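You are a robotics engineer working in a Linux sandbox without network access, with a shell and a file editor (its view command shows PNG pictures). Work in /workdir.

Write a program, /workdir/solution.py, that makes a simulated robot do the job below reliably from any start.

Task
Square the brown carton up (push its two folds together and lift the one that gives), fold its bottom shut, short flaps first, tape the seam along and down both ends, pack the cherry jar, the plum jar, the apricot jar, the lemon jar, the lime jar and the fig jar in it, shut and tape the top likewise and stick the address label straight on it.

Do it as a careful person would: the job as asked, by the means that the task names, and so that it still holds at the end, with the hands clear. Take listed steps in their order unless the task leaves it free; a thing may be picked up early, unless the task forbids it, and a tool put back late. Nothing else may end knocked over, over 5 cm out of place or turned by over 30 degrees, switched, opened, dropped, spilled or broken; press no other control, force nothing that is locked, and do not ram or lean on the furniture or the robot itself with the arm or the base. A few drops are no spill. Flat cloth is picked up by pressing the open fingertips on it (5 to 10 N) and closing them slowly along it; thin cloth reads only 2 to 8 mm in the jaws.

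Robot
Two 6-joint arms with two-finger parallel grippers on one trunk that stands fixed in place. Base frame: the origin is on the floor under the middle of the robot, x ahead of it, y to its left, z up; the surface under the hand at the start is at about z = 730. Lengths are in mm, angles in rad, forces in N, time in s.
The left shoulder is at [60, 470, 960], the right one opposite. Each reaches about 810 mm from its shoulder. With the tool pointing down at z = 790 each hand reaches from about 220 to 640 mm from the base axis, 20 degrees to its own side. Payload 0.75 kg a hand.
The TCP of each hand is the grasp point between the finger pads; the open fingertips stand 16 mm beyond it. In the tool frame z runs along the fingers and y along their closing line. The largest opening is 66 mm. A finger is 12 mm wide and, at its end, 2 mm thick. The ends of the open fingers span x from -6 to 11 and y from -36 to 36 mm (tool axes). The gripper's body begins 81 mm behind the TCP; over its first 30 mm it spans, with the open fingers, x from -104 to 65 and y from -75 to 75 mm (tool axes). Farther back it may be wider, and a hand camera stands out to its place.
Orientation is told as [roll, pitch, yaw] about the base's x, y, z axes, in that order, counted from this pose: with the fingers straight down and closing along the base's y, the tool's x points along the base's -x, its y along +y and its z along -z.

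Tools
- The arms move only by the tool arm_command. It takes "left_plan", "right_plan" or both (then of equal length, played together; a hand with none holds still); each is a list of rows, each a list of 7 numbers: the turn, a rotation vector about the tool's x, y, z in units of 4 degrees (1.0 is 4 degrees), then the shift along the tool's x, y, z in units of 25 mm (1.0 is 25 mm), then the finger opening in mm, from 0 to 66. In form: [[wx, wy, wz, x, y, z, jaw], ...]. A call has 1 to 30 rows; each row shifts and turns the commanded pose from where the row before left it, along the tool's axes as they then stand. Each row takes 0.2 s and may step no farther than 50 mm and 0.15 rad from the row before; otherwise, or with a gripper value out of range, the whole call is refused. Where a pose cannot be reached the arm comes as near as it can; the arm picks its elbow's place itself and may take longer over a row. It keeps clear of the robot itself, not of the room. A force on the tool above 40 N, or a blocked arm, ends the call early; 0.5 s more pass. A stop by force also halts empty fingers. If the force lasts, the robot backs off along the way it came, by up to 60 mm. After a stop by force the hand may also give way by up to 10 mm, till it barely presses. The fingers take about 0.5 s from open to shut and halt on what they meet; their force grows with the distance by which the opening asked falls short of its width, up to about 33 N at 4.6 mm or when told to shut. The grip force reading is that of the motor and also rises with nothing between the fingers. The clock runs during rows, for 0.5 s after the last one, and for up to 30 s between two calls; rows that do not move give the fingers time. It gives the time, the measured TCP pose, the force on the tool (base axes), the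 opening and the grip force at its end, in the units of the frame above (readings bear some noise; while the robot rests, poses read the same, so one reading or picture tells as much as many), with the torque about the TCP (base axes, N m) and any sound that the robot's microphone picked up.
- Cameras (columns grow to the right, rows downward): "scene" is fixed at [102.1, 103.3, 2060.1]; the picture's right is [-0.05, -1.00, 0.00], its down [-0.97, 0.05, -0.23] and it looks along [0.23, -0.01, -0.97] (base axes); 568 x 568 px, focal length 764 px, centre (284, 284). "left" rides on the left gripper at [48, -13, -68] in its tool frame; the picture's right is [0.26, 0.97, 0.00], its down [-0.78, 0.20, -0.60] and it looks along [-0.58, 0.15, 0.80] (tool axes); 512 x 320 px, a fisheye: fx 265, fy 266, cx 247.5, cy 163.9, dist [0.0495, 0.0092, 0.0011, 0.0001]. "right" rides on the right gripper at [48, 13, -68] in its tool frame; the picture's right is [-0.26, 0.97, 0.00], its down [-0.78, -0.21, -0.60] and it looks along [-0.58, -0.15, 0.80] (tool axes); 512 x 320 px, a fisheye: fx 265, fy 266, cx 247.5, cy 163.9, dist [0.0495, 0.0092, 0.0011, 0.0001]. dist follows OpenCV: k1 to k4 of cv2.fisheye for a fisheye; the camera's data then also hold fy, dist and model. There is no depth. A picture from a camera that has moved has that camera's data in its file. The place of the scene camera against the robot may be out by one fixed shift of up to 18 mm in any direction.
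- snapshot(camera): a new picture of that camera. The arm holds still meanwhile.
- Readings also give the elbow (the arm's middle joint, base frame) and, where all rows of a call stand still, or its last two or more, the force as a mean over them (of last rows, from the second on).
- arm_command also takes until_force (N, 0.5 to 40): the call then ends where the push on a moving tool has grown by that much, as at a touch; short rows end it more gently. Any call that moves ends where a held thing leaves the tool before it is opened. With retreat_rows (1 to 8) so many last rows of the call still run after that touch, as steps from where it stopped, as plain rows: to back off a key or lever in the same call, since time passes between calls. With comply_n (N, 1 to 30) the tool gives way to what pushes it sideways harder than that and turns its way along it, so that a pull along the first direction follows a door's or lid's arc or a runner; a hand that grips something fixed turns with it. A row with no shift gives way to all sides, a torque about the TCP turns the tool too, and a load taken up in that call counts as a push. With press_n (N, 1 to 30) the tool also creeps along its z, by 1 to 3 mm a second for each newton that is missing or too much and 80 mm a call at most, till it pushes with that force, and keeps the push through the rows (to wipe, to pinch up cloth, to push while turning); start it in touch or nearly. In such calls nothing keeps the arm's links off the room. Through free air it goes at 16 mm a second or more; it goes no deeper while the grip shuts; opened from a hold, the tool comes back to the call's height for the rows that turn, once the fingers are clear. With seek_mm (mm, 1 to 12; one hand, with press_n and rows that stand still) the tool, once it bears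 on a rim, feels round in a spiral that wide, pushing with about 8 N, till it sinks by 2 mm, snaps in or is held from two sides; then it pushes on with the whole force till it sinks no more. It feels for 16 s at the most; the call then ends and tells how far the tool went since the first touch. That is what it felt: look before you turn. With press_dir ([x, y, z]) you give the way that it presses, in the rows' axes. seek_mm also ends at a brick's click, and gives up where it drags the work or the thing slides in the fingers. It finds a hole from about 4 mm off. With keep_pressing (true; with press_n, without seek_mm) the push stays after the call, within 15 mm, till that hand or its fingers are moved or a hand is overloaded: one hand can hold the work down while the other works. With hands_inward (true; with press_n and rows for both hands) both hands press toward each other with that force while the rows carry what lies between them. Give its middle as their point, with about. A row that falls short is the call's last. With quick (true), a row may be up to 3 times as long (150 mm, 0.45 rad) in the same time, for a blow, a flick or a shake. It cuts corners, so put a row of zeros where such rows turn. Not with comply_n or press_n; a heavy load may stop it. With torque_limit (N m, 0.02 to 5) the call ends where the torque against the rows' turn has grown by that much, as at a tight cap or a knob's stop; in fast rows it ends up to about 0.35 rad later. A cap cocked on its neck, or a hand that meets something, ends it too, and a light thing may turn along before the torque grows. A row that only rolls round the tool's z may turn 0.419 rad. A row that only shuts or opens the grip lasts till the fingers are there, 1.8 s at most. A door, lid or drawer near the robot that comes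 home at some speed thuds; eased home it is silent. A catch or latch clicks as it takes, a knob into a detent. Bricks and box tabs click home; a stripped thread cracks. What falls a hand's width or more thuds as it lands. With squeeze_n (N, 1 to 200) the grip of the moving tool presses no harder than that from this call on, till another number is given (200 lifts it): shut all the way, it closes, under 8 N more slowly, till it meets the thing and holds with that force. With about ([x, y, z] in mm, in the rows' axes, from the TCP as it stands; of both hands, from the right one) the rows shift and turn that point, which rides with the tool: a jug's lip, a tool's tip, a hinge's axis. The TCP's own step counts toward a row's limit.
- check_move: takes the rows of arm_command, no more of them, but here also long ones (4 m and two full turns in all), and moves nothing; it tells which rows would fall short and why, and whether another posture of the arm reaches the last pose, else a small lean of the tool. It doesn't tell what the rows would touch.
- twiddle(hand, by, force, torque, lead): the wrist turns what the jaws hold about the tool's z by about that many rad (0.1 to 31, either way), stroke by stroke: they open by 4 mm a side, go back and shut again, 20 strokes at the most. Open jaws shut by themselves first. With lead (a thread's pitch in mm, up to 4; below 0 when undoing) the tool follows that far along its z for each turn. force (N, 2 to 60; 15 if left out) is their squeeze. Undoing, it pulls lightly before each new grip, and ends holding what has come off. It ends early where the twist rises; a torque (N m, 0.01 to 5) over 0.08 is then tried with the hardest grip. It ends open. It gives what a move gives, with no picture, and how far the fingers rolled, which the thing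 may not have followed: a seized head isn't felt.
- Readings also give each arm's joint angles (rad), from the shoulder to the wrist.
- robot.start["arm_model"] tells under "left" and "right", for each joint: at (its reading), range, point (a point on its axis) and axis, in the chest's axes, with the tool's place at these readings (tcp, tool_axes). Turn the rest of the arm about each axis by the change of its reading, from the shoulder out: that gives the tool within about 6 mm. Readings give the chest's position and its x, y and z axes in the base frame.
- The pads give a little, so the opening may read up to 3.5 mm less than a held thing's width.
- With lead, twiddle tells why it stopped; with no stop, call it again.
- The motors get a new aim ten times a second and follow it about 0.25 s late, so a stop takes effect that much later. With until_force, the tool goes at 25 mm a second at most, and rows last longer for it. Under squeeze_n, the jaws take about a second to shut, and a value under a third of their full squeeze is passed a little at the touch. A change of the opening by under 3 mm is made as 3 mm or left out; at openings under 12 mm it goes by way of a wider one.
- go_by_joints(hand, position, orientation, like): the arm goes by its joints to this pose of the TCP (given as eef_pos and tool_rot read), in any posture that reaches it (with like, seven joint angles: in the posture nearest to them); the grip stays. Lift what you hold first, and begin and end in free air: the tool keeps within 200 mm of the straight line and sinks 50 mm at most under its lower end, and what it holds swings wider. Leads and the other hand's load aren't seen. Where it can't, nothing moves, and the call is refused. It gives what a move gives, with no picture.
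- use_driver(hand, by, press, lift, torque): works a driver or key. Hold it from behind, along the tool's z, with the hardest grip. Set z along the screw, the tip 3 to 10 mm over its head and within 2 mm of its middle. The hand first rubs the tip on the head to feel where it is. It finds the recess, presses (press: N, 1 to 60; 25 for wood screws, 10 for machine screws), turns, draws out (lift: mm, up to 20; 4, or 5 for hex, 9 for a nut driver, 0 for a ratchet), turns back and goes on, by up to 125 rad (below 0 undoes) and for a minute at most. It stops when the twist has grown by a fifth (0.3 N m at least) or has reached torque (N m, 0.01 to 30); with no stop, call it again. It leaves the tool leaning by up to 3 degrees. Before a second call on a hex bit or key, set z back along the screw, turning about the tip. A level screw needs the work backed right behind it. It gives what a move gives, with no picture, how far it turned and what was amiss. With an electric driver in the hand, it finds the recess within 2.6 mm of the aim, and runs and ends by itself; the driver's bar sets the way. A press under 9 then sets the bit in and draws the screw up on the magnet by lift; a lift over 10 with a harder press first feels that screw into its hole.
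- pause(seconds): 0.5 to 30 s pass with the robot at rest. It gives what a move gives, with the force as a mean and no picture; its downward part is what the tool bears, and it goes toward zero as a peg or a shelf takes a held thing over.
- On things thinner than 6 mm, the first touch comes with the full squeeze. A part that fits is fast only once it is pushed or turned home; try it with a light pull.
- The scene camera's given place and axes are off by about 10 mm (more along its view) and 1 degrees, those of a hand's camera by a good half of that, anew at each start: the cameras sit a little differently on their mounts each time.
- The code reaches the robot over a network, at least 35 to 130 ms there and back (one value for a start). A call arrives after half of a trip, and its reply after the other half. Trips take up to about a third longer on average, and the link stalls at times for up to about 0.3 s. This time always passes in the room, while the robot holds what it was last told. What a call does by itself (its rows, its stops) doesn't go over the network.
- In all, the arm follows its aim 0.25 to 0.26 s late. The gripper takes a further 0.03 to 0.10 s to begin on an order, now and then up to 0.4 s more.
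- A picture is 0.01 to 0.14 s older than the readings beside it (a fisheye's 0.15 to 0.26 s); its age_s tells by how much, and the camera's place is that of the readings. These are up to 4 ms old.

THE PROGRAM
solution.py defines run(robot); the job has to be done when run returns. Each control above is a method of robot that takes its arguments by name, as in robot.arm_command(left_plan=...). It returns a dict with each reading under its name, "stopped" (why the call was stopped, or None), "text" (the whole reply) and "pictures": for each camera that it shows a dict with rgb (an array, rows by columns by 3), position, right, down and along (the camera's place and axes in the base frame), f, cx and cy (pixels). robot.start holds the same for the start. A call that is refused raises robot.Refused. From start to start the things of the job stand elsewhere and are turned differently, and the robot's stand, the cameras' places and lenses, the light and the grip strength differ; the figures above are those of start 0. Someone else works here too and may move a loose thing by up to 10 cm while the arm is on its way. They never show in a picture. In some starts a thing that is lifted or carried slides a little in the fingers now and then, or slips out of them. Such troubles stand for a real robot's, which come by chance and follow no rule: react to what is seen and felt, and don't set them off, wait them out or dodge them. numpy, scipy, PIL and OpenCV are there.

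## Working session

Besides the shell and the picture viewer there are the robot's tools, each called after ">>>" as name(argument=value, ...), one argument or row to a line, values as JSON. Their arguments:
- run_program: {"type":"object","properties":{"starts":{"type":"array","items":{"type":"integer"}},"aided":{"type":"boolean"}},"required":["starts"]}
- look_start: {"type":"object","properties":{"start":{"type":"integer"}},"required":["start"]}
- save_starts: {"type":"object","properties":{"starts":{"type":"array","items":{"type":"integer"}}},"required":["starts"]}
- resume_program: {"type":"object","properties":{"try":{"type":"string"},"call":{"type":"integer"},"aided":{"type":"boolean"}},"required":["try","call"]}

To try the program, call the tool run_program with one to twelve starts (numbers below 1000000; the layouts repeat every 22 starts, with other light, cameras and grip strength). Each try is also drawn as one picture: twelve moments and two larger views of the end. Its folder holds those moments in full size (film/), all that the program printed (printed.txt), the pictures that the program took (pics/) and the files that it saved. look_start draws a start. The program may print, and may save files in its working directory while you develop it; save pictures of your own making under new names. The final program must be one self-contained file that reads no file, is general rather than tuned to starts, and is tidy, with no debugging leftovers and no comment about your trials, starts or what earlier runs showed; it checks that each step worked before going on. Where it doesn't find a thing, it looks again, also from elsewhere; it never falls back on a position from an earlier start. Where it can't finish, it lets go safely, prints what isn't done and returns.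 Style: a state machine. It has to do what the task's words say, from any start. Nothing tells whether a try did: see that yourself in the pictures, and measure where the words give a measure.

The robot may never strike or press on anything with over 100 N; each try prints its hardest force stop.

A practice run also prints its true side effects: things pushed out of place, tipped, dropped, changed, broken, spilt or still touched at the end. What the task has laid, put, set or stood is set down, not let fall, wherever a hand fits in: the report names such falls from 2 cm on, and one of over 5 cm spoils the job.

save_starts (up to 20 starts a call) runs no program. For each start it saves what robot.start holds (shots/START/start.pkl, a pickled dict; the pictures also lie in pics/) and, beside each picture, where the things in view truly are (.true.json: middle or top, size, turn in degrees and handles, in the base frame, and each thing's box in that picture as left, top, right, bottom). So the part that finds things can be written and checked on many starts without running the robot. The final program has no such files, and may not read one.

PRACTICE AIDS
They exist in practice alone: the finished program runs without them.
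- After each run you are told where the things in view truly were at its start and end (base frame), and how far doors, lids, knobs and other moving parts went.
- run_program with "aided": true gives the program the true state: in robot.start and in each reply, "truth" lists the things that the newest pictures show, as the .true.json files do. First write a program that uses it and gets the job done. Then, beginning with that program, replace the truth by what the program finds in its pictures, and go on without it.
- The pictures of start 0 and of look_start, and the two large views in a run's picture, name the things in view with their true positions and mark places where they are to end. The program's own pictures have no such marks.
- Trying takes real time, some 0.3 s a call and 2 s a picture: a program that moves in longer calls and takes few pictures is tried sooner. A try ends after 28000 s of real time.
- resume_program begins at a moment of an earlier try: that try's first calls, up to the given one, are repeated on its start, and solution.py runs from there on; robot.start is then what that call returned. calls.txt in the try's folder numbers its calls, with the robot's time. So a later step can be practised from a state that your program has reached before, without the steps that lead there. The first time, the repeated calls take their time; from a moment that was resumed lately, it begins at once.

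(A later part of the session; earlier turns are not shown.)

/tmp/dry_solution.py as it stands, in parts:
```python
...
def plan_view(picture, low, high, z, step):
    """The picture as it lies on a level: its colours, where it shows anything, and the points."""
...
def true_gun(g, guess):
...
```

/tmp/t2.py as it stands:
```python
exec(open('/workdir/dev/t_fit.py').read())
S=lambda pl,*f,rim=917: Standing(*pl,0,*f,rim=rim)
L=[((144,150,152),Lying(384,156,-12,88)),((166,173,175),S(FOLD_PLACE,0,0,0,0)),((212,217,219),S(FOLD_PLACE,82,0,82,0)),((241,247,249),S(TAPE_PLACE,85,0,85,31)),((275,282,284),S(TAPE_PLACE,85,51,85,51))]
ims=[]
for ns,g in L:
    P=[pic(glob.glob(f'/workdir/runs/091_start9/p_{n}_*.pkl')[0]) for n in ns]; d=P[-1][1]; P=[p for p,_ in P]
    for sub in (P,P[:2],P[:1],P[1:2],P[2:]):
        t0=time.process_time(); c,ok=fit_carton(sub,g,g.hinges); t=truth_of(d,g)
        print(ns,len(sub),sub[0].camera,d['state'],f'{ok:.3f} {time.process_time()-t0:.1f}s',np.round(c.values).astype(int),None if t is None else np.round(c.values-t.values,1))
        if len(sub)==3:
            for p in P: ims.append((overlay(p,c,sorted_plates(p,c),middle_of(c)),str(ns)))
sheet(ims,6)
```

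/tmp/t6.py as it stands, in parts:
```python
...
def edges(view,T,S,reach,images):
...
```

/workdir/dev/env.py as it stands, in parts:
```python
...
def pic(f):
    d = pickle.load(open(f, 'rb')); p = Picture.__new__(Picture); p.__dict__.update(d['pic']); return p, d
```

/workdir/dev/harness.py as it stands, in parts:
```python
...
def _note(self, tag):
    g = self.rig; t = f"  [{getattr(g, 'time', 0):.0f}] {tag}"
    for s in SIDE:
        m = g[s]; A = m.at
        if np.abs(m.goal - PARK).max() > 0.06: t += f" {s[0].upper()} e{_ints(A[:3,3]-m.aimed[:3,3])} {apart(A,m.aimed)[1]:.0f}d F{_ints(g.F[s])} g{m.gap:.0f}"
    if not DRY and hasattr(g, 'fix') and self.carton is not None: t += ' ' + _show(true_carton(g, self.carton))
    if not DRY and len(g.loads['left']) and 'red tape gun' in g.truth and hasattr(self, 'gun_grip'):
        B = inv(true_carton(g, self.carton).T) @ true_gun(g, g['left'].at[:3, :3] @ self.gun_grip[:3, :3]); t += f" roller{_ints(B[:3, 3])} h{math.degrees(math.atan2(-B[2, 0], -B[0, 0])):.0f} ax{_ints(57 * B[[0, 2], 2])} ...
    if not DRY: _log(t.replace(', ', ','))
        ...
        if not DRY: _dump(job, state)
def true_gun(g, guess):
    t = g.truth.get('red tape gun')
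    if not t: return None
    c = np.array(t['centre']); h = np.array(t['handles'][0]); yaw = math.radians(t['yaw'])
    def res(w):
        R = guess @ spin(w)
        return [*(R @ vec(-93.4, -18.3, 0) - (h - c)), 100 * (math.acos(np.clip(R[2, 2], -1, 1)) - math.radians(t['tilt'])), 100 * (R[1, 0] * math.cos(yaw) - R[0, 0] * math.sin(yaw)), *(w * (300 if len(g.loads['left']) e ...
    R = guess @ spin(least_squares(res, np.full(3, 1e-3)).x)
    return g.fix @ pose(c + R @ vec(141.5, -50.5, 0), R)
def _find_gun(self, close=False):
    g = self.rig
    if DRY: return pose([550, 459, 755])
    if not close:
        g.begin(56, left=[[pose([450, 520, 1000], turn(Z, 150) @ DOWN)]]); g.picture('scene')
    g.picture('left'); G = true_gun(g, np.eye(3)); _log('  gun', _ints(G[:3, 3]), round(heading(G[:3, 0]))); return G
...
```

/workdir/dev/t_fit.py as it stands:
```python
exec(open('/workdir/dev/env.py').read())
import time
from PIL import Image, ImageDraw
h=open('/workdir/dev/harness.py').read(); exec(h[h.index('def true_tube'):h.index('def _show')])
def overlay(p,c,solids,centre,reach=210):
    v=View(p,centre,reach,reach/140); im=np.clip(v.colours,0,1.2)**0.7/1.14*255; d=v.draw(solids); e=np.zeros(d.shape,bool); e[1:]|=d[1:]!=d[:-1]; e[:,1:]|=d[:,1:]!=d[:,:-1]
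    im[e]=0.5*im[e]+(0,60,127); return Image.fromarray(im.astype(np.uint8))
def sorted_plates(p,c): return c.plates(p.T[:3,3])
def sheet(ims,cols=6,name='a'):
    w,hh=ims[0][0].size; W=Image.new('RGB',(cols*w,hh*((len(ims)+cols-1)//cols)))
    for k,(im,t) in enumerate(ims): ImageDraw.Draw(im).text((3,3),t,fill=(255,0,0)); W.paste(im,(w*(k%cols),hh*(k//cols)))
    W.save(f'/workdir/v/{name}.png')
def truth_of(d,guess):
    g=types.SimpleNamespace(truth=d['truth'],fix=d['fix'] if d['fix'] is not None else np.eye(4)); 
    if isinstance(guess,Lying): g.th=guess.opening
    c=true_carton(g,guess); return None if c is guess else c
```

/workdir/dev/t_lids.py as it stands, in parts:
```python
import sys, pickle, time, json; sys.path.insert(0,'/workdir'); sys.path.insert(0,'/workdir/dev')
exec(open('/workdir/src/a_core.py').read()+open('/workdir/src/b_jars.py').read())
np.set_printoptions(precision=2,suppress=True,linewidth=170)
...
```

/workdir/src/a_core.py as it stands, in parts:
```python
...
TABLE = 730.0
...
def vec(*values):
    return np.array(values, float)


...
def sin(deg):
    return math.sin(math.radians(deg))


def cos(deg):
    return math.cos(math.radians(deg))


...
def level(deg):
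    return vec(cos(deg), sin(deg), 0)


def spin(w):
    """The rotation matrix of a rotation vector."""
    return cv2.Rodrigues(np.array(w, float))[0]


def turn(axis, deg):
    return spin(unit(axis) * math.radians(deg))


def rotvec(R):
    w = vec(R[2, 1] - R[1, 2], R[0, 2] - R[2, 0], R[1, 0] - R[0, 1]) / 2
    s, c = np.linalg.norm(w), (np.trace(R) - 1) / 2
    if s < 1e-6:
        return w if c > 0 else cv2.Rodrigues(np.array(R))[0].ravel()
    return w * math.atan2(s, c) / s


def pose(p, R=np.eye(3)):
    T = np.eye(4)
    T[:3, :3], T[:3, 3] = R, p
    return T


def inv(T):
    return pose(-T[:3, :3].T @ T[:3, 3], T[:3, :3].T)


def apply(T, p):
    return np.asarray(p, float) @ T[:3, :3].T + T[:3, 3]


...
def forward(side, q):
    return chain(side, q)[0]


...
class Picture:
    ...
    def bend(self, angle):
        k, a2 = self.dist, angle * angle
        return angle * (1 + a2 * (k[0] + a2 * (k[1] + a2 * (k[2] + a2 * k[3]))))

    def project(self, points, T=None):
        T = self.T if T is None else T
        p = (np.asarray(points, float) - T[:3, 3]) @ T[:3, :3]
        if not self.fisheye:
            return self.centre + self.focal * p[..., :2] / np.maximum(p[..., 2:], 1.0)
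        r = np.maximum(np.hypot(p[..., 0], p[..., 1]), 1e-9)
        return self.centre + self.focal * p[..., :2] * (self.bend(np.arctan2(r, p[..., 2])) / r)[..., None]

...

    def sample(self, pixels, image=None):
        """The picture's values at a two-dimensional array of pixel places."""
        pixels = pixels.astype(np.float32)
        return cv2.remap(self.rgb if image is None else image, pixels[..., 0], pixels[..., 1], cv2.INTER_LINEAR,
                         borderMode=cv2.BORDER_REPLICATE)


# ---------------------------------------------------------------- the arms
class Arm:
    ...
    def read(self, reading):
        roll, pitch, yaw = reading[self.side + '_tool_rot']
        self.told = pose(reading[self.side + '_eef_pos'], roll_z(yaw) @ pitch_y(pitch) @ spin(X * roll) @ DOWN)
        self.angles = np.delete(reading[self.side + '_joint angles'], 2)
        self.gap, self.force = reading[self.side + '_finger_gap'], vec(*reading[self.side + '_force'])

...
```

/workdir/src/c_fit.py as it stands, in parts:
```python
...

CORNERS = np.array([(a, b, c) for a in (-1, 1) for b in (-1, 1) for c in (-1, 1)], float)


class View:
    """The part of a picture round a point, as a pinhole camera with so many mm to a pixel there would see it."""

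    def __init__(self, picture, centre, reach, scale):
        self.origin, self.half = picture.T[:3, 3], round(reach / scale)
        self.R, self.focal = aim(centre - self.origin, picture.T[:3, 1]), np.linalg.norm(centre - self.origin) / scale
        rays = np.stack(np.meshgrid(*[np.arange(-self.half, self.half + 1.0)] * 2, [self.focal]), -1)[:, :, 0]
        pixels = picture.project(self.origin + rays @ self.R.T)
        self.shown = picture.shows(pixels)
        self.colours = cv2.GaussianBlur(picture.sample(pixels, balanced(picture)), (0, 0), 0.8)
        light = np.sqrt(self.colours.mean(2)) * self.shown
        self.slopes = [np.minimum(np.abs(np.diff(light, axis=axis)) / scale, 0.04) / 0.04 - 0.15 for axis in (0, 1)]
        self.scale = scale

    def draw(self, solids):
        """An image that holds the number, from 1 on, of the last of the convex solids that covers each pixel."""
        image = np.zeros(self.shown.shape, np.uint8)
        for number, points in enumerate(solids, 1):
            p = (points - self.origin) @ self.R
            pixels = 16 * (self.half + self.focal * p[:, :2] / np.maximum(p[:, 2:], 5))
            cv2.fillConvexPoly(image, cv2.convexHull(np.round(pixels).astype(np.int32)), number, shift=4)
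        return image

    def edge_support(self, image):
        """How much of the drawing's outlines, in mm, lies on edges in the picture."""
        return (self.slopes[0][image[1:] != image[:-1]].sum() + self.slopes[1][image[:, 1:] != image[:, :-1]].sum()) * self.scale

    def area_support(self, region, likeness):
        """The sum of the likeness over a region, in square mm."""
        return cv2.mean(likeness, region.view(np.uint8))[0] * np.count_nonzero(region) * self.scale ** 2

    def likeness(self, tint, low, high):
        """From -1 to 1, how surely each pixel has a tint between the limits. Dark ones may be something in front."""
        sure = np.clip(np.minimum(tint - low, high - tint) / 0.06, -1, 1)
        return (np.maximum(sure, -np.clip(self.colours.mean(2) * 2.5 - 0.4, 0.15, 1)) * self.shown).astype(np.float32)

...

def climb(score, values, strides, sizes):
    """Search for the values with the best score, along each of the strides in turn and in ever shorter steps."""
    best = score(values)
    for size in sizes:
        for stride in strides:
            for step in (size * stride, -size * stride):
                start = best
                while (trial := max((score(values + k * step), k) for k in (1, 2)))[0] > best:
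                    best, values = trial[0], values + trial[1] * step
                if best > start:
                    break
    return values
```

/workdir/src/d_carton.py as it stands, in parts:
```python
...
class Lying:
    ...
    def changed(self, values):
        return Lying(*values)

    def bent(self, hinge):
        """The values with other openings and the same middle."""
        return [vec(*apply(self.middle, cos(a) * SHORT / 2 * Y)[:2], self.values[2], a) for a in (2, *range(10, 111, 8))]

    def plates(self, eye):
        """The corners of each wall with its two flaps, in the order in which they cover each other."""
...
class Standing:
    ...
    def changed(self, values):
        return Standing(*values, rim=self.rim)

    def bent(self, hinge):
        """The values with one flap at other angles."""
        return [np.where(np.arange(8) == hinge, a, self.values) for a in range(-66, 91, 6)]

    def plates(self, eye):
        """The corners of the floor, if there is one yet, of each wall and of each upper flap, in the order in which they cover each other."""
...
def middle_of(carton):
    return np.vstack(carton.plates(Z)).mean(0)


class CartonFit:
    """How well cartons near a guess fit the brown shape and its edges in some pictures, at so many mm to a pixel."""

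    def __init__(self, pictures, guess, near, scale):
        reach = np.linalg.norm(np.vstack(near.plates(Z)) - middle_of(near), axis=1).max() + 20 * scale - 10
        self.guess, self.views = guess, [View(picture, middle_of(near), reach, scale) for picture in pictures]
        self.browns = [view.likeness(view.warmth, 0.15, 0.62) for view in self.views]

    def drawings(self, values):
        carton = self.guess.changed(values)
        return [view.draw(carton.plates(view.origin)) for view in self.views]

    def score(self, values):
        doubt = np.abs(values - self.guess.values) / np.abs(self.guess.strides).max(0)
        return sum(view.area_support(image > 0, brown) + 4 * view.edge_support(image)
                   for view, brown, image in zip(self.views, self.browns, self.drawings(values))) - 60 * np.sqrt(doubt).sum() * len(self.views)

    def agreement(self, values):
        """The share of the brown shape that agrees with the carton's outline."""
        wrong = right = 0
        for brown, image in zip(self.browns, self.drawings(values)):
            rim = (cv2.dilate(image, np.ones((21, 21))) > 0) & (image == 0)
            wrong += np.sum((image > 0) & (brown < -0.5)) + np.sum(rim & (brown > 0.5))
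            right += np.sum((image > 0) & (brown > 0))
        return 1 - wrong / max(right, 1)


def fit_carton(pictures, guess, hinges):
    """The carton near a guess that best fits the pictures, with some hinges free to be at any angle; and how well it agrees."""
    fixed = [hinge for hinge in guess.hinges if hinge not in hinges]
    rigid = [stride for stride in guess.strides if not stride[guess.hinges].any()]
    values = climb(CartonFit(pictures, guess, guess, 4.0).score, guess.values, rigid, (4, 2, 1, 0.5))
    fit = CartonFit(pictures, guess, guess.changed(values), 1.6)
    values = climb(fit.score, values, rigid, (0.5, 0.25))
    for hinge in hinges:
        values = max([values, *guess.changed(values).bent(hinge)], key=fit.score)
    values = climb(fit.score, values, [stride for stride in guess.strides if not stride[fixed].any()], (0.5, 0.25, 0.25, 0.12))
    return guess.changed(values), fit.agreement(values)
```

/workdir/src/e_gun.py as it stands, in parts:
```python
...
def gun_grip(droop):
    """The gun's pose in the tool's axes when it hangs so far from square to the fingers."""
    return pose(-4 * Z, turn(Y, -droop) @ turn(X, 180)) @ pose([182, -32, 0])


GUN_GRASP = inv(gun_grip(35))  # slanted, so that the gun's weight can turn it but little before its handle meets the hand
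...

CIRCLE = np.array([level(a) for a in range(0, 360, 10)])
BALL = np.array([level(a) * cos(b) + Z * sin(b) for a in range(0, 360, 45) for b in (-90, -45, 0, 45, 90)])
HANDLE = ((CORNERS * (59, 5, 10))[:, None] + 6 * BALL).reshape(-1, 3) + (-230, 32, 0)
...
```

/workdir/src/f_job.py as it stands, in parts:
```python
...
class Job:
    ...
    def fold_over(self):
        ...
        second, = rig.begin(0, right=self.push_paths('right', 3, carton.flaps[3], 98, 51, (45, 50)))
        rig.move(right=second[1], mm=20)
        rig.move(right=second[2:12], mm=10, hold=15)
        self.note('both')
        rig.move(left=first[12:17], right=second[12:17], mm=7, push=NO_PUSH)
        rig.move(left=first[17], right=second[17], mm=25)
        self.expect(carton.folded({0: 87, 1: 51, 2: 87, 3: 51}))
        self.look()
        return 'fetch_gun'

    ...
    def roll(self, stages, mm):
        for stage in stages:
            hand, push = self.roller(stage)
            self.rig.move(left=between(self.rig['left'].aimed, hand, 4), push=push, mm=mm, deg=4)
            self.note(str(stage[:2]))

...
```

```bash
cd /workdir; cp -r src /tmp/src_bak1; python3 - <<'EOF'
import re
def sub(f, a, b):
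    s = open(f).read(); assert s.count(a) == 1, (f, a[:60], s.count(a)); open(f, 'w').write(s.replace(a, b))
# ---- View.project
sub('src/c_fit.py', '''    def draw(self, solids):
        """An image that holds the number, from 1 on, of the last of the convex solids that covers each pixel."""
        image = np.zeros(self.shown.shape, np.uint8)
        for number, points in enumerate(solids, 1):
            p = (points - self.origin) @ self.R
            pixels = 16 * (self.half + self.focal * p[:, :2] / np.maximum(p[:, 2:], 5))
            cv2.fillConvexPoly(image, cv2.convexHull(np.round(pixels).astype(np.int32)), number, shift=4)
        return image
''', '''    def project(self, points):
        p = (points - self.origin) @ self.R
        return self.half + self.focal * p[:, :2] / np.maximum(p[:, 2:], 5)

    def draw(self, solids):
        """An image that holds the number, from 1 on, of the last of the convex solids that covers each pixel."""
        image = np.zeros(self.shown.shape, np.uint8)
        for number, points in enumerate(solids, 1):
            cv2.fillConvexPoly(image, cv2.convexHull(np.round(16 * self.project(points)).astype(np.int32)), number, shift=4)
        return image

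    def outline(self, points):
        """Points along the outline of a convex solid, and the outward direction at each of them in the view."""
        pixels = self.project(points)
        hull = cv2.convexHull(pixels.astype(np.float32), returnPoints=False).ravel()
        along, outward = [], []
        for a, b in zip(hull, np.roll(hull, -1)):
            length = np.linalg.norm(pixels[b] - pixels[a])
            n = min(int(length / 5 + 0.7), 80)
            along += [points[a] + (points[b] - points[a]) * (k + 0.5) / n for k in range(n)]
            outward += [(pixels[b] - pixels[a])[::-1] * (1, -1) / length] * n
        return np.reshape(along, (-1, 3)), np.reshape(outward, (-1, 2))
''')
sub('src/c_fit.py', '''CORNERS = np.array([(a, b, c) for a in (-1, 1) for b in (-1, 1) for c in (-1, 1)], float)
''', '''CORNERS = np.array([(a, b, c) for a in (-1, 1) for b in (-1, 1) for c in (-1, 1)], float)
CIRCLE = np.array([level(a) for a in range(0, 360, 10)])
BALL = np.array([level(a) * cos(b) + Z * sin(b) for a in range(0, 360, 45) for b in (-90, -45, 0, 45, 90)])


def warmth(colours):
    red, _, blue = np.moveaxis(colours, -1, 0)
    return (red - blue) / (red + blue + 0.03)


def is_brown(colours):
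    """From -1 to 1, how surely each pixel shows card. A dark one may show something in front of it."""
    sure = np.clip(np.minimum(warmth(colours) - 0.15, 0.62 - warmth(colours)) / 0.06, -1, 1)
    return np.maximum(sure, -np.clip(colours.mean(2) * 2.5 - 0.4, 0.15, 1)).astype(np.float32)
''')
s = open('src/c_fit.py').read()
a = s.index('\n    def likeness'); b = s.index('\n\ndef climb'); open('src/c_fit.py', 'w').write(s[:a] + s[b:])
# ---- carton fit
s = open('src/d_carton.py').read(); a = s.index('class CartonFit')
s = s[:a] + '''class CartonFit:
    """How well cartons near a guess fit the brown shape and its edges in some pictures, at so many mm to a pixel.

    What the clutter covers, a list of convex solids, tells nothing.
    """

    def __init__(self, pictures, guess, scale, clutter):
        reach = np.linalg.norm(np.vstack(guess.plates(Z)) - middle_of(guess), axis=1).max() + 20 * scale - 10
        self.guess, self.views = guess, [View(picture, middle_of(guess), reach, scale) for picture in pictures]
        self.browns = [is_brown(view.colours) * (view.shown & (view.draw(clutter) == 0)) for view in self.views]

    def drawings(self, values):
        carton = self.guess.changed(values)
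        return [view.draw(carton.plates(view.origin)) for view in self.views]

    def score(self, values):
        doubt = np.abs(values - self.guess.values) / np.abs(self.guess.strides).max(0)
        return sum(view.area_support(image > 0, brown) + 4 * view.edge_support(image)
                   for view, brown, image in zip(self.views, self.browns, self.drawings(values))) - 60 * np.sqrt(doubt).sum() * len(self.views)

    def agreement(self, values):
        """The share of the brown shape that agrees with the carton's outline."""
        wrong = right = 0
        for brown, image in zip(self.browns, self.drawings(values)):
            rim = (cv2.dilate(image, np.ones((21, 21))) > 0) & (image == 0)
            wrong += np.sum((image > 0) & (brown < -0.5)) + np.sum(rim & (brown > 0.5))
            right += np.sum((image > 0) & (brown > 0))
        return (right - wrong) / max(right, 1)

    def climb(self, values, hinges, sizes):
        """Better values near these; of the hinges only those listed may bend."""
        fixed = [hinge for hinge in self.guess.hinges if hinge not in hinges]
        return climb(self.score, values, [stride for stride in self.guess.strides if not stride[fixed].any()], sizes)


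def fit_carton(pictures, guess, hinges, clutter=()):
    """The carton near a guess that best fits the pictures, with some hinges free to be at any angle; and how well it agrees."""
    values = CartonFit(pictures, guess, 4.0, clutter).climb(guess.values, (), (4, 2, 1, 0.5))
    fit = CartonFit(pictures, guess.changed(values), 1.6, clutter)
    values = fit.climb(values, (), (0.5, 0.25))
    for hinge in hinges:
        values = max([values, *guess.changed(values).bent(hinge)], key=fit.score)
    values = fit.climb(values, guess.hinges if hinges else (), (0.5, 0.25, 0.25, 0.12))
    return guess.changed(values), fit.agreement(values)


def spot_carton(picture, guess):
    """The guess, moved to the largest brown patch in the picture and turned to fit it."""
    colours, shown, points = plan_view(picture, (100, -400), (800, 700), middle_of(guess)[2], 8.0)
    brown = cv2.GaussianBlur(np.float32(shown & (is_brown(colours) > 0)), (0, 0), 10, borderType=cv2.BORDER_CONSTANT)
    values = guess.values.copy()
    values[:2] += (points[np.unravel_index(brown.argmax(), brown.shape)] - middle_of(guess))[:2]
    fit = CartonFit([picture], guess.changed(values), 6.0, ())
    turned = [fit.climb(values + a * np.eye(len(values))[2], (), (4, 2, 1)) for a in range(-45, 46, 15)]
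    return guess.changed(max(turned, key=fit.score))
'''
open('src/d_carton.py', 'w').write(s)
# ---- gun
s = open('src/e_gun.py').read(); a = s.index('CIRCLE = ')
s = s[:a] + '''HANDLE = ((CORNERS * (58, 4, 9))[:, None] + 7 * BALL).reshape(-1, 3) + (-228, 32, 0)
ROLL_MIDDLE = vec(-104.5, 60.5, 0)
ROLL_FACE = ROLL_MIDDLE + 55 * CIRCLE + 23.7 * Z
ROLL = np.vstack([ROLL_FACE, ROLL_FACE * (1, 1, -1)])
GUN_LEVEL = TABLE + 29


def gun_edges(view, gun, reach):
    """Points on the gun's outlines, their outward directions, how many pixels farther out an edge lies, and how clear it is."""
    red, green, _ = np.moveaxis(view.colours, -1, 0)
    tints, redness = np.dstack([np.sqrt(view.colours), warmth(view.colours)]), np.minimum((red - green) / (red + green + 0.03), 0.3)
    offsets, beside_handle, found = np.linspace(-reach, reach, 4 * reach + 1), view.draw([apply(gun, HANDLE)]) == 0, []
    for solid, image, free in ((ROLL, tints, beside_handle), (ROLL_FACE, tints, beside_handle), (HANDLE, redness, True)):
        points, outward = view.outline(apply(gun, solid))
        pixels = view.project(points)[:, None] + outward[:, None] * offsets[:, None]
        seen = sample(np.uint8(view.shown & free), pixels, cv2.BORDER_CONSTANT).all(1)
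        slope = np.linalg.norm(np.gradient(np.atleast_3d(sample(image, pixels)), axis=1), axis=-1)
        slope = cv2.GaussianBlur(slope, (5, 3), 1.0) * np.exp(-0.5 * (offsets / reach) ** 2)
        found.append([part[seen] for part in (points, outward, offsets[slope.argmax(1)], np.minimum(slope.max(1) / 0.01, 1))])
    return map(np.concatenate, zip(*found))


def trace_gun(view, guess, doubt):
    """Fit the gun's outlines near a guess that may be off by so many mm and degrees about its grip.

    Gives its pose and the share of the outlines that lies on edges.
    """
    grip, x = pose(GUN_GRASP[:3, 3]), np.zeros(6)

    def placed(values):
        return guess @ grip @ pose(values[:3] * doubt[:3], spin(np.radians(values[3:] * doubt[3:]))) @ inv(grip)

    for reach in (20, 12, 8, 5, 4, 3):
        points, outward, miss, clear = gun_edges(view, placed(x), reach)
        moved = [view.project(apply(placed(x + way / 100) @ inv(placed(x)), points)) for way in np.eye(6)]
        slopes, step = np.column_stack([100 * ((pixels - view.project(points)) * outward).sum(1) for pixels in moved]), np.zeros(6)
        for width in np.maximum(reach / 4 * 0.8 ** np.arange(12), 1):
            weight = clear / (1 + ((miss - slopes @ step) / width) ** 2) ** 2 / width ** 2 / 10
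            step = np.linalg.solve(slopes.T * weight @ slopes + np.eye(6), slopes.T * weight @ miss - x)
        x = x + step
    return placed(x), np.sum(clear * (np.abs(miss - slopes @ step) < 1.5)) / max(len(miss), 40)


def held_gun(picture, hand, grips):
    """The gun's pose in the axes of the hand, whose own picture shows it near one of these; or None."""
    view = View(picture, apply(hand @ grips[0], [-175, 32, 16]), 75, 0.4)
    gun, share = max((trace_gun(view, hand @ grip, vec(6, 2, 5, 1, 8, 3)) for grip in grips), key=lambda fit: fit[1])
    return inv(hand) @ gun if share > 0.68 else None


def spot_gun(picture):
    """The pose of the gun where it lies on the table, or None: an orange ring with a red middle, and a red handle."""
    step = 4.0
    colours, shown, points = plan_view(picture, (150, -300), (800, 900), GUN_LEVEL + 20, step)
    red, green, blue = np.moveaxis(colours, -1, 0)
    hue, warm = (green - blue) / (np.abs(red - blue) + 0.01), shown & (warmth(colours) > 0.2)
    is_red, is_orange = (np.float32(warm & mask) for mask in (hue < 0.22, (hue > 0.26) & (hue < 0.8)))
    radius = step * np.hypot(*np.mgrid[-14:15, -14:15])
    hub, ring = (mask / np.float32(mask.sum()) for mask in (radius < 35, (radius > 41) & (radius < 54)))
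    score = np.minimum(cv2.filter2D(is_red, -1, hub), cv2.filter2D(is_orange, -1, ring))
    middle, line = points[np.unravel_index(score.argmax(), score.shape)], np.linspace((-290, 32, 0), (-170, 32, 0), 20)
    poses = [pose(middle - 20 * Z, turn(Z, yaw)) @ pose(-ROLL_MIDDLE) for yaw in range(0, 360, 3)]
    reds = sample(cv2.blur(is_red, (5, 5)), np.array([(apply(T, line) - points[0, 0])[:, 1::-1] / step for T in poses])).mean(1)
    if score.max() < 0.45 or reds.max() < 0.4:
        return None
    guess = poses[reds.argmax()]
    gun, share = trace_gun(View(picture, apply(guess, [-170, 45, 0]), 170, 0.9), guess, vec(10, 10, 2, 0.3, 0.3, 4))
    return gun if share > 0.5 else None
'''
open('src/e_gun.py', 'w').write(s)
sub('src/a_core.py', '''
    def sample(self, pixels, image=None):
        """The picture's values at a two-dimensional array of pixel places."""
        pixels = pixels.astype(np.float32)
        return cv2.remap(self.rgb if image is None else image, pixels[..., 0], pixels[..., 1], cv2.INTER_LINEAR,
                         borderMode=cv2.BORDER_REPLICATE)
''', '''

def sample(image, pixels, border=cv2.BORDER_REPLICATE):
    """An image's values at a two-dimensional array of pixel places."""
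    return cv2.remap(image, *np.moveaxis(np.float32(pixels), -1, 0).copy(), cv2.INTER_LINEAR, borderMode=border)
''')
for f in ('b_jars', 'c_fit', 'e_label'):
    s = open(f'src/{f}.py').read(); s = re.sub(r'picture\.sample\(pixels, (balanced\(picture\)|image|light)\)', r'sample(\1, pixels)', s); open(f'src/{f}.py', 'w').write(s)
EOF
grep -n "sample(" src/*.py | grep -v "def sample"; grep -n "on_level\|\.ray(" src/*.py
cat > /tmp/t9.py <<'EOF'
exec(open('/workdir/dev/t_fit.py').read())
exec(h[h.index('def true_gun'):h.index('def _find_gun')])
ints=lambda v:np.round(v,1).tolist()
_t=trace_gun
def trace_gun(*a):
    global SH; r=_t(*a); SH=r[1]; return r
ims=[]
for f in sorted(glob.glob('/workdir/runs/0[7-9]*/p_*_left.pkl')):
    p,d=pic(f)
    if d['state'] not in('fetch_gun','aim_gun','tape') or not d['truth'] or 'red tape gun' not in d['truth']: continue
    up=d['truth']['red tape gun']['centre'][2]>800
    g=types.SimpleNamespace(truth=d['truth'],fix=d['fix'],loads={'left':[1]*up}); A=forward('left',d['q']['left']); T=true_gun(g,A[:3,:3]@inv(GUN_GRASP)[:3,:3] if up else np.eye(3))
    t0=time.process_time(); SH=0
    G=held_gun(p,A,[gun_grip(a) for a in (42,35,49,56)]) if up else spot_gun(p)
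    if G is None: print(f[14:35],up,'none',SH); continue
    if up: G=A@G
    E=inv(T)@G; print(f[14:35],up,f'{SH:.2f}',ints(E[:3,3]),'grasp',ints(apply(E,GUN_GRASP[:3,3])-GUN_GRASP[:3,3]),ints(np.degrees(rotvec(E[:3,:3]))),f'{time.process_time()-t0:.1f}s')
    if not up: ims.append((overlay(p,None,[apply(G,s) for s in (ROLL,ROLL_FACE,HANDLE)],apply(G,[-170,45,0]),170),f[14:30]))
sheet(ims,6)
EOF
timeout 300 python3 /tmp/t9.py; timeout 200 python3 /tmp/t2.py 2>&1 | grep ") 3 "
```

```text
src/b_jars.py:29:    return sample(balanced(picture), pixels), picture.shows(pixels) & steep, points
src/b_jars.py:57:        profile = sample(image, pixels)
src/c_fit.py:30:        self.colours = cv2.GaussianBlur(sample(balanced(picture), pixels), (0, 0), 0.8)
src/e_gun.py:49:        seen = sample(np.uint8(view.shown & free), pixels, cv2.BORDER_CONSTANT).all(1)
src/e_gun.py:50:        slope = np.linalg.norm(np.gradient(np.atleast_3d(sample(image, pixels)), axis=1), axis=-1)
src/e_gun.py:96:    reds = sample(cv2.blur(is_red, (5, 5)), np.array([(apply(T, line) - points[0, 0])[:, 1::-1] / step for T in poses])).mean(1)
src/e_label.py:60:        profile = cv2.GaussianBlur(sample(light, pixels), (5, 1), 1.2)
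src/a_core.py:274:    def on_level(self, pixels, z):
src/a_core.py:275:        d, origin = self.ray(pixels), self.T[:3, 3]
084_start0/p_639_left False 0.96 [-4.0, 0.0, -1.5] grasp [-4.3, -1.3, -1.4] [-0.0, 0.1, 0.4] 0.1s
084_start0/p_645_left False 0.82 [-4.9, 1.9, -3.0] grasp [-5.2, 0.1, -2.7] [-0.0, 0.1, 0.6] 0.1s
084_start0/p_654_left True 0.76 [-2.9, 2.3, -5.5] grasp [-3.2, 0.8, -2.3] [-0.1, 1.0, 0.5] 0.2s
085_start0/p_661_left True 0.79 [-0.9, 3.6, -6.5] grasp [-1.2, 1.6, -2.4] [-0.1, 1.3, 0.6] 0.2s
085_start0/p_668_left True 0.83 [-0.6, 1.4, -7.0] grasp [-0.7, 0.7, -3.1] [-0.0, 1.3, 0.2] 0.2s
087_start0/p_639_left False 0.94 [-4.6, 0.1, -1.8] grasp [-4.8, -1.4, -1.6] [-0.0, 0.0, 0.5] 0.1s
087_start0/p_645_left False 0.89 [-4.7, 2.0, -3.2] grasp [-5.0, 0.0, -2.9] [-0.0, 0.1, 0.6] 0.1s
087_start0/p_654_left True 0.59 [-3.4, 2.2, -6.1] grasp [-3.8, -0.3, -2.7] [-0.1, 1.1, 0.8] 0.2s
088_start0/p_643_left False 0.93 [-3.9, 0.6, -1.7] grasp [-4.3, -1.2, -1.6] [-0.0, 0.0, 0.6] 0.1s
088_start0/p_649_left False 0.89 [-4.8, 1.1, -3.7] grasp [-5.1, -0.3, -3.3] [-0.1, 0.1, 0.4] 0.1s
088_start0/p_657_left True 0.76 [-2.0, 1.2, -6.8] grasp [-2.3, -0.5, -3.2] [-0.2, 1.2, 0.5] 0.2s
088_start0/p_662_left True 0.67 [0.2, 0.2, -5.1] grasp [0.2, 0.5, -1.2] [-0.0, 1.3, -0.1] 0.2s
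088_start0/p_674_left True 0.75 [0.7, 2.8, -4.3] grasp [0.4, 1.2, -1.4] [-0.0, 0.9, 0.5] 0.2s
088_start0/p_686_left True 0.95 [0.3, 2.1, -4.9] grasp [0.2, 1.4, -0.8] [0.1, 1.3, 0.2] 0.2s
088_start0/p_704_left True 0.91 [1.4, 4.2, -4.0] grasp [1.1, 2.9, -0.5] [-0.1, 1.1, 0.4] 0.2s
089_start0/p_643_left False 0.94 [-4.1, -0.1, -1.7] grasp [-4.4, -1.5, -1.6] [-0.0, 0.0, 0.5] 0.1s
089_start0/p_650_left False 0.88 [-5.3, 2.2, -3.4] grasp [-5.6, 0.5, -3.1] [-0.1, 0.1, 0.6] 0.1s
089_start0/p_659_left True 0.64 [-3.4, 0.8, -3.8] grasp [-3.6, -0.3, -2.1] [-0.1, 0.6, 0.4] 0.2s
089_start0/p_664_left True 0.75 [0.1, 2.1, -2.5] grasp [-0.3, 0.1, -1.2] [0.0, 0.4, 0.6] 0.2s
089_start0/p_673_left True 0.72 [-0.9, 1.5, -5.0] grasp [-1.0, 1.2, -1.7] [0.0, 1.1, 0.1] 0.2s
089_start0/p_685_left True 0.96 [0.7, 1.3, -3.5] grasp [0.7, 0.9, -0.3] [0.5, 0.9, 0.1] 0.2s
089_start0/p_702_left True 0.96 [2.4, 3.7, -3.3] grasp [2.1, 2.2, -0.0] [0.2, 1.0, 0.5] 0.2s
091_start9/p_291_left False none 0
091_start9/p_298_left False 0.89 [0.3, -0.4, -1.6] grasp [0.5, 0.3, -1.5] [-0.0, 0.1, -0.2] 0.1s
091_start9/p_307_left True 0.94 [2.1, -1.2, -3.8] grasp [2.0, -1.8, 0.0] [-0.1, 1.2, 0.2] 0.2s
(144, 150, 152) 3 left square 0.952 0.2s [389 171 -12  88] [ 1.1 -0.4 -0.1 -0.2]
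(166, 173, 175) 3 left stand 0.850 0.7s [348 115  46  -6   0  -4  -1   1] [ 1.7  0.  -0.4  0.2  0.  -3.8 -0.6  1.2]
(212, 217, 219) 3 left fold_short 0.913 0.7s [350 119  50  -3  79  -4  80   1] [ 1.8 -0.2 -0.3 -0.4 -1.4 -2.   0.5  2.6]
(241, 247, 249) 3 left fold_long 0.925 0.8s [340  52  27   0  85  -2  85  31] [ 0.5  1.1 -0.3  0.   0.1 -2.4  0.4  0. ]
(275, 282, 284) 3 left press_long 0.947 0.7s [343  49  28   0  85  50  85  49] [ 0.   0.9 -0.1  0.5 -2.1 -0.6 -2.1 -1.2]
```

View /workdir/v/a.png

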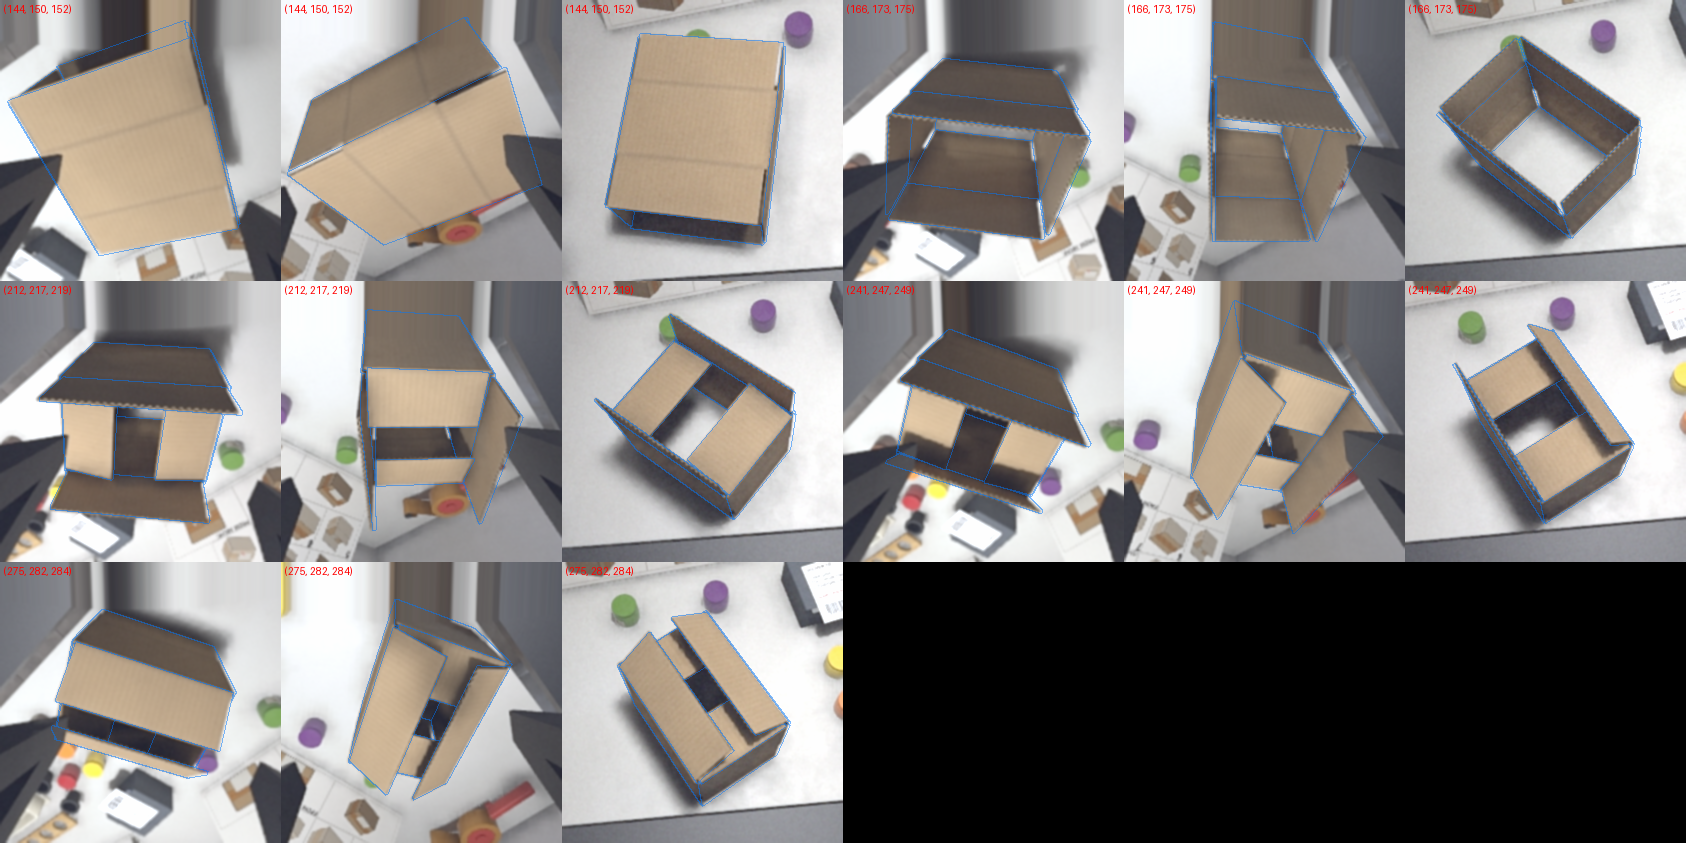

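```bash
cd /workdir; ls runs/089_start0/p_7* ; python3 dev/show.py 089 'p_73*,p_74*,p_75*,p_76*,p_77*' 3 2>&1 | tail -2; cat dev/show.py; cp v/a.png /tmp/a1.png
```

```text
runs/089_start0/p_702_left.pkl
runs/089_start0/p_713_scene.pkl
runs/089_start0/p_721_scene.pkl
runs/089_start0/p_727_left.pkl
runs/089_start0/p_733_right.pkl
runs/089_start0/p_744_right.pkl
runs/089_start0/p_748_right.pkl
runs/089_start0/p_750_scene.pkl
runs/089_start0/p_753_right.pkl
runs/089_start0/p_754_scene.pkl
runs/089_start0/p_758_scene.pkl
runs/089_start0/p_760_scene.pkl
runs/089_start0/p_769_left.pkl
runs/089_start0/p_773_left.pkl
runs/089_start0/p_778_left.pkl
runs/089_start0/p_780_scene.pkl
        ~~~^^^^^^^^^^^^^^^^^^^^^^
ValueError: max() iterable argument is empty
"""show.py run glob cols [crop l t r b] [scale]"""
import sys,glob,pickle
from PIL import Image,ImageDraw
d=sorted(glob.glob(f'/workdir/runs/{sys.argv[1]}*'))[-1]; fs=sorted(sum((glob.glob(f'{d}/p_{g}.pkl') for g in sys.argv[2].split(',')),[])); cols=int(sys.argv[3]); a=[float(x) for x in sys.argv[4:]]
ims=[]
for f in fs:
    im=Image.fromarray(pickle.load(open(f,'rb'))['pic']['rgb']).point(lambda v:255*(v/255)**0.7)
    if len(a)>=4: im=im.crop(a[:4])
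    k=a[-1] if len(a) in(1,5) else 1; im=im.resize((int(im.width*k),int(im.height*k)),Image.BICUBIC); ImageDraw.Draw(im).text((3,3),f.split('/')[-1][2:-4],fill=(255,0,0)); ims.append(im)
w,h=max(i.width for i in ims),max(i.height for i in ims); W=Image.new('RGB',(cols*w,h*((len(ims)+cols-1)//cols)))
for k,im in enumerate(ims): W.paste(im,(w*(k%cols),h*(k//cols)))
W.save('/workdir/v/a.png')
```

```bash
cd /workdir; python3 dev/show.py 089 '744*,748*,753*,750*,754*,780*' 3 0.9; grep -v '#' runs/089_start0/log.txt | tail -22 | cut -c1-170
```

```text
grep: runs/089_start0/log.txt: No such file or directory
```

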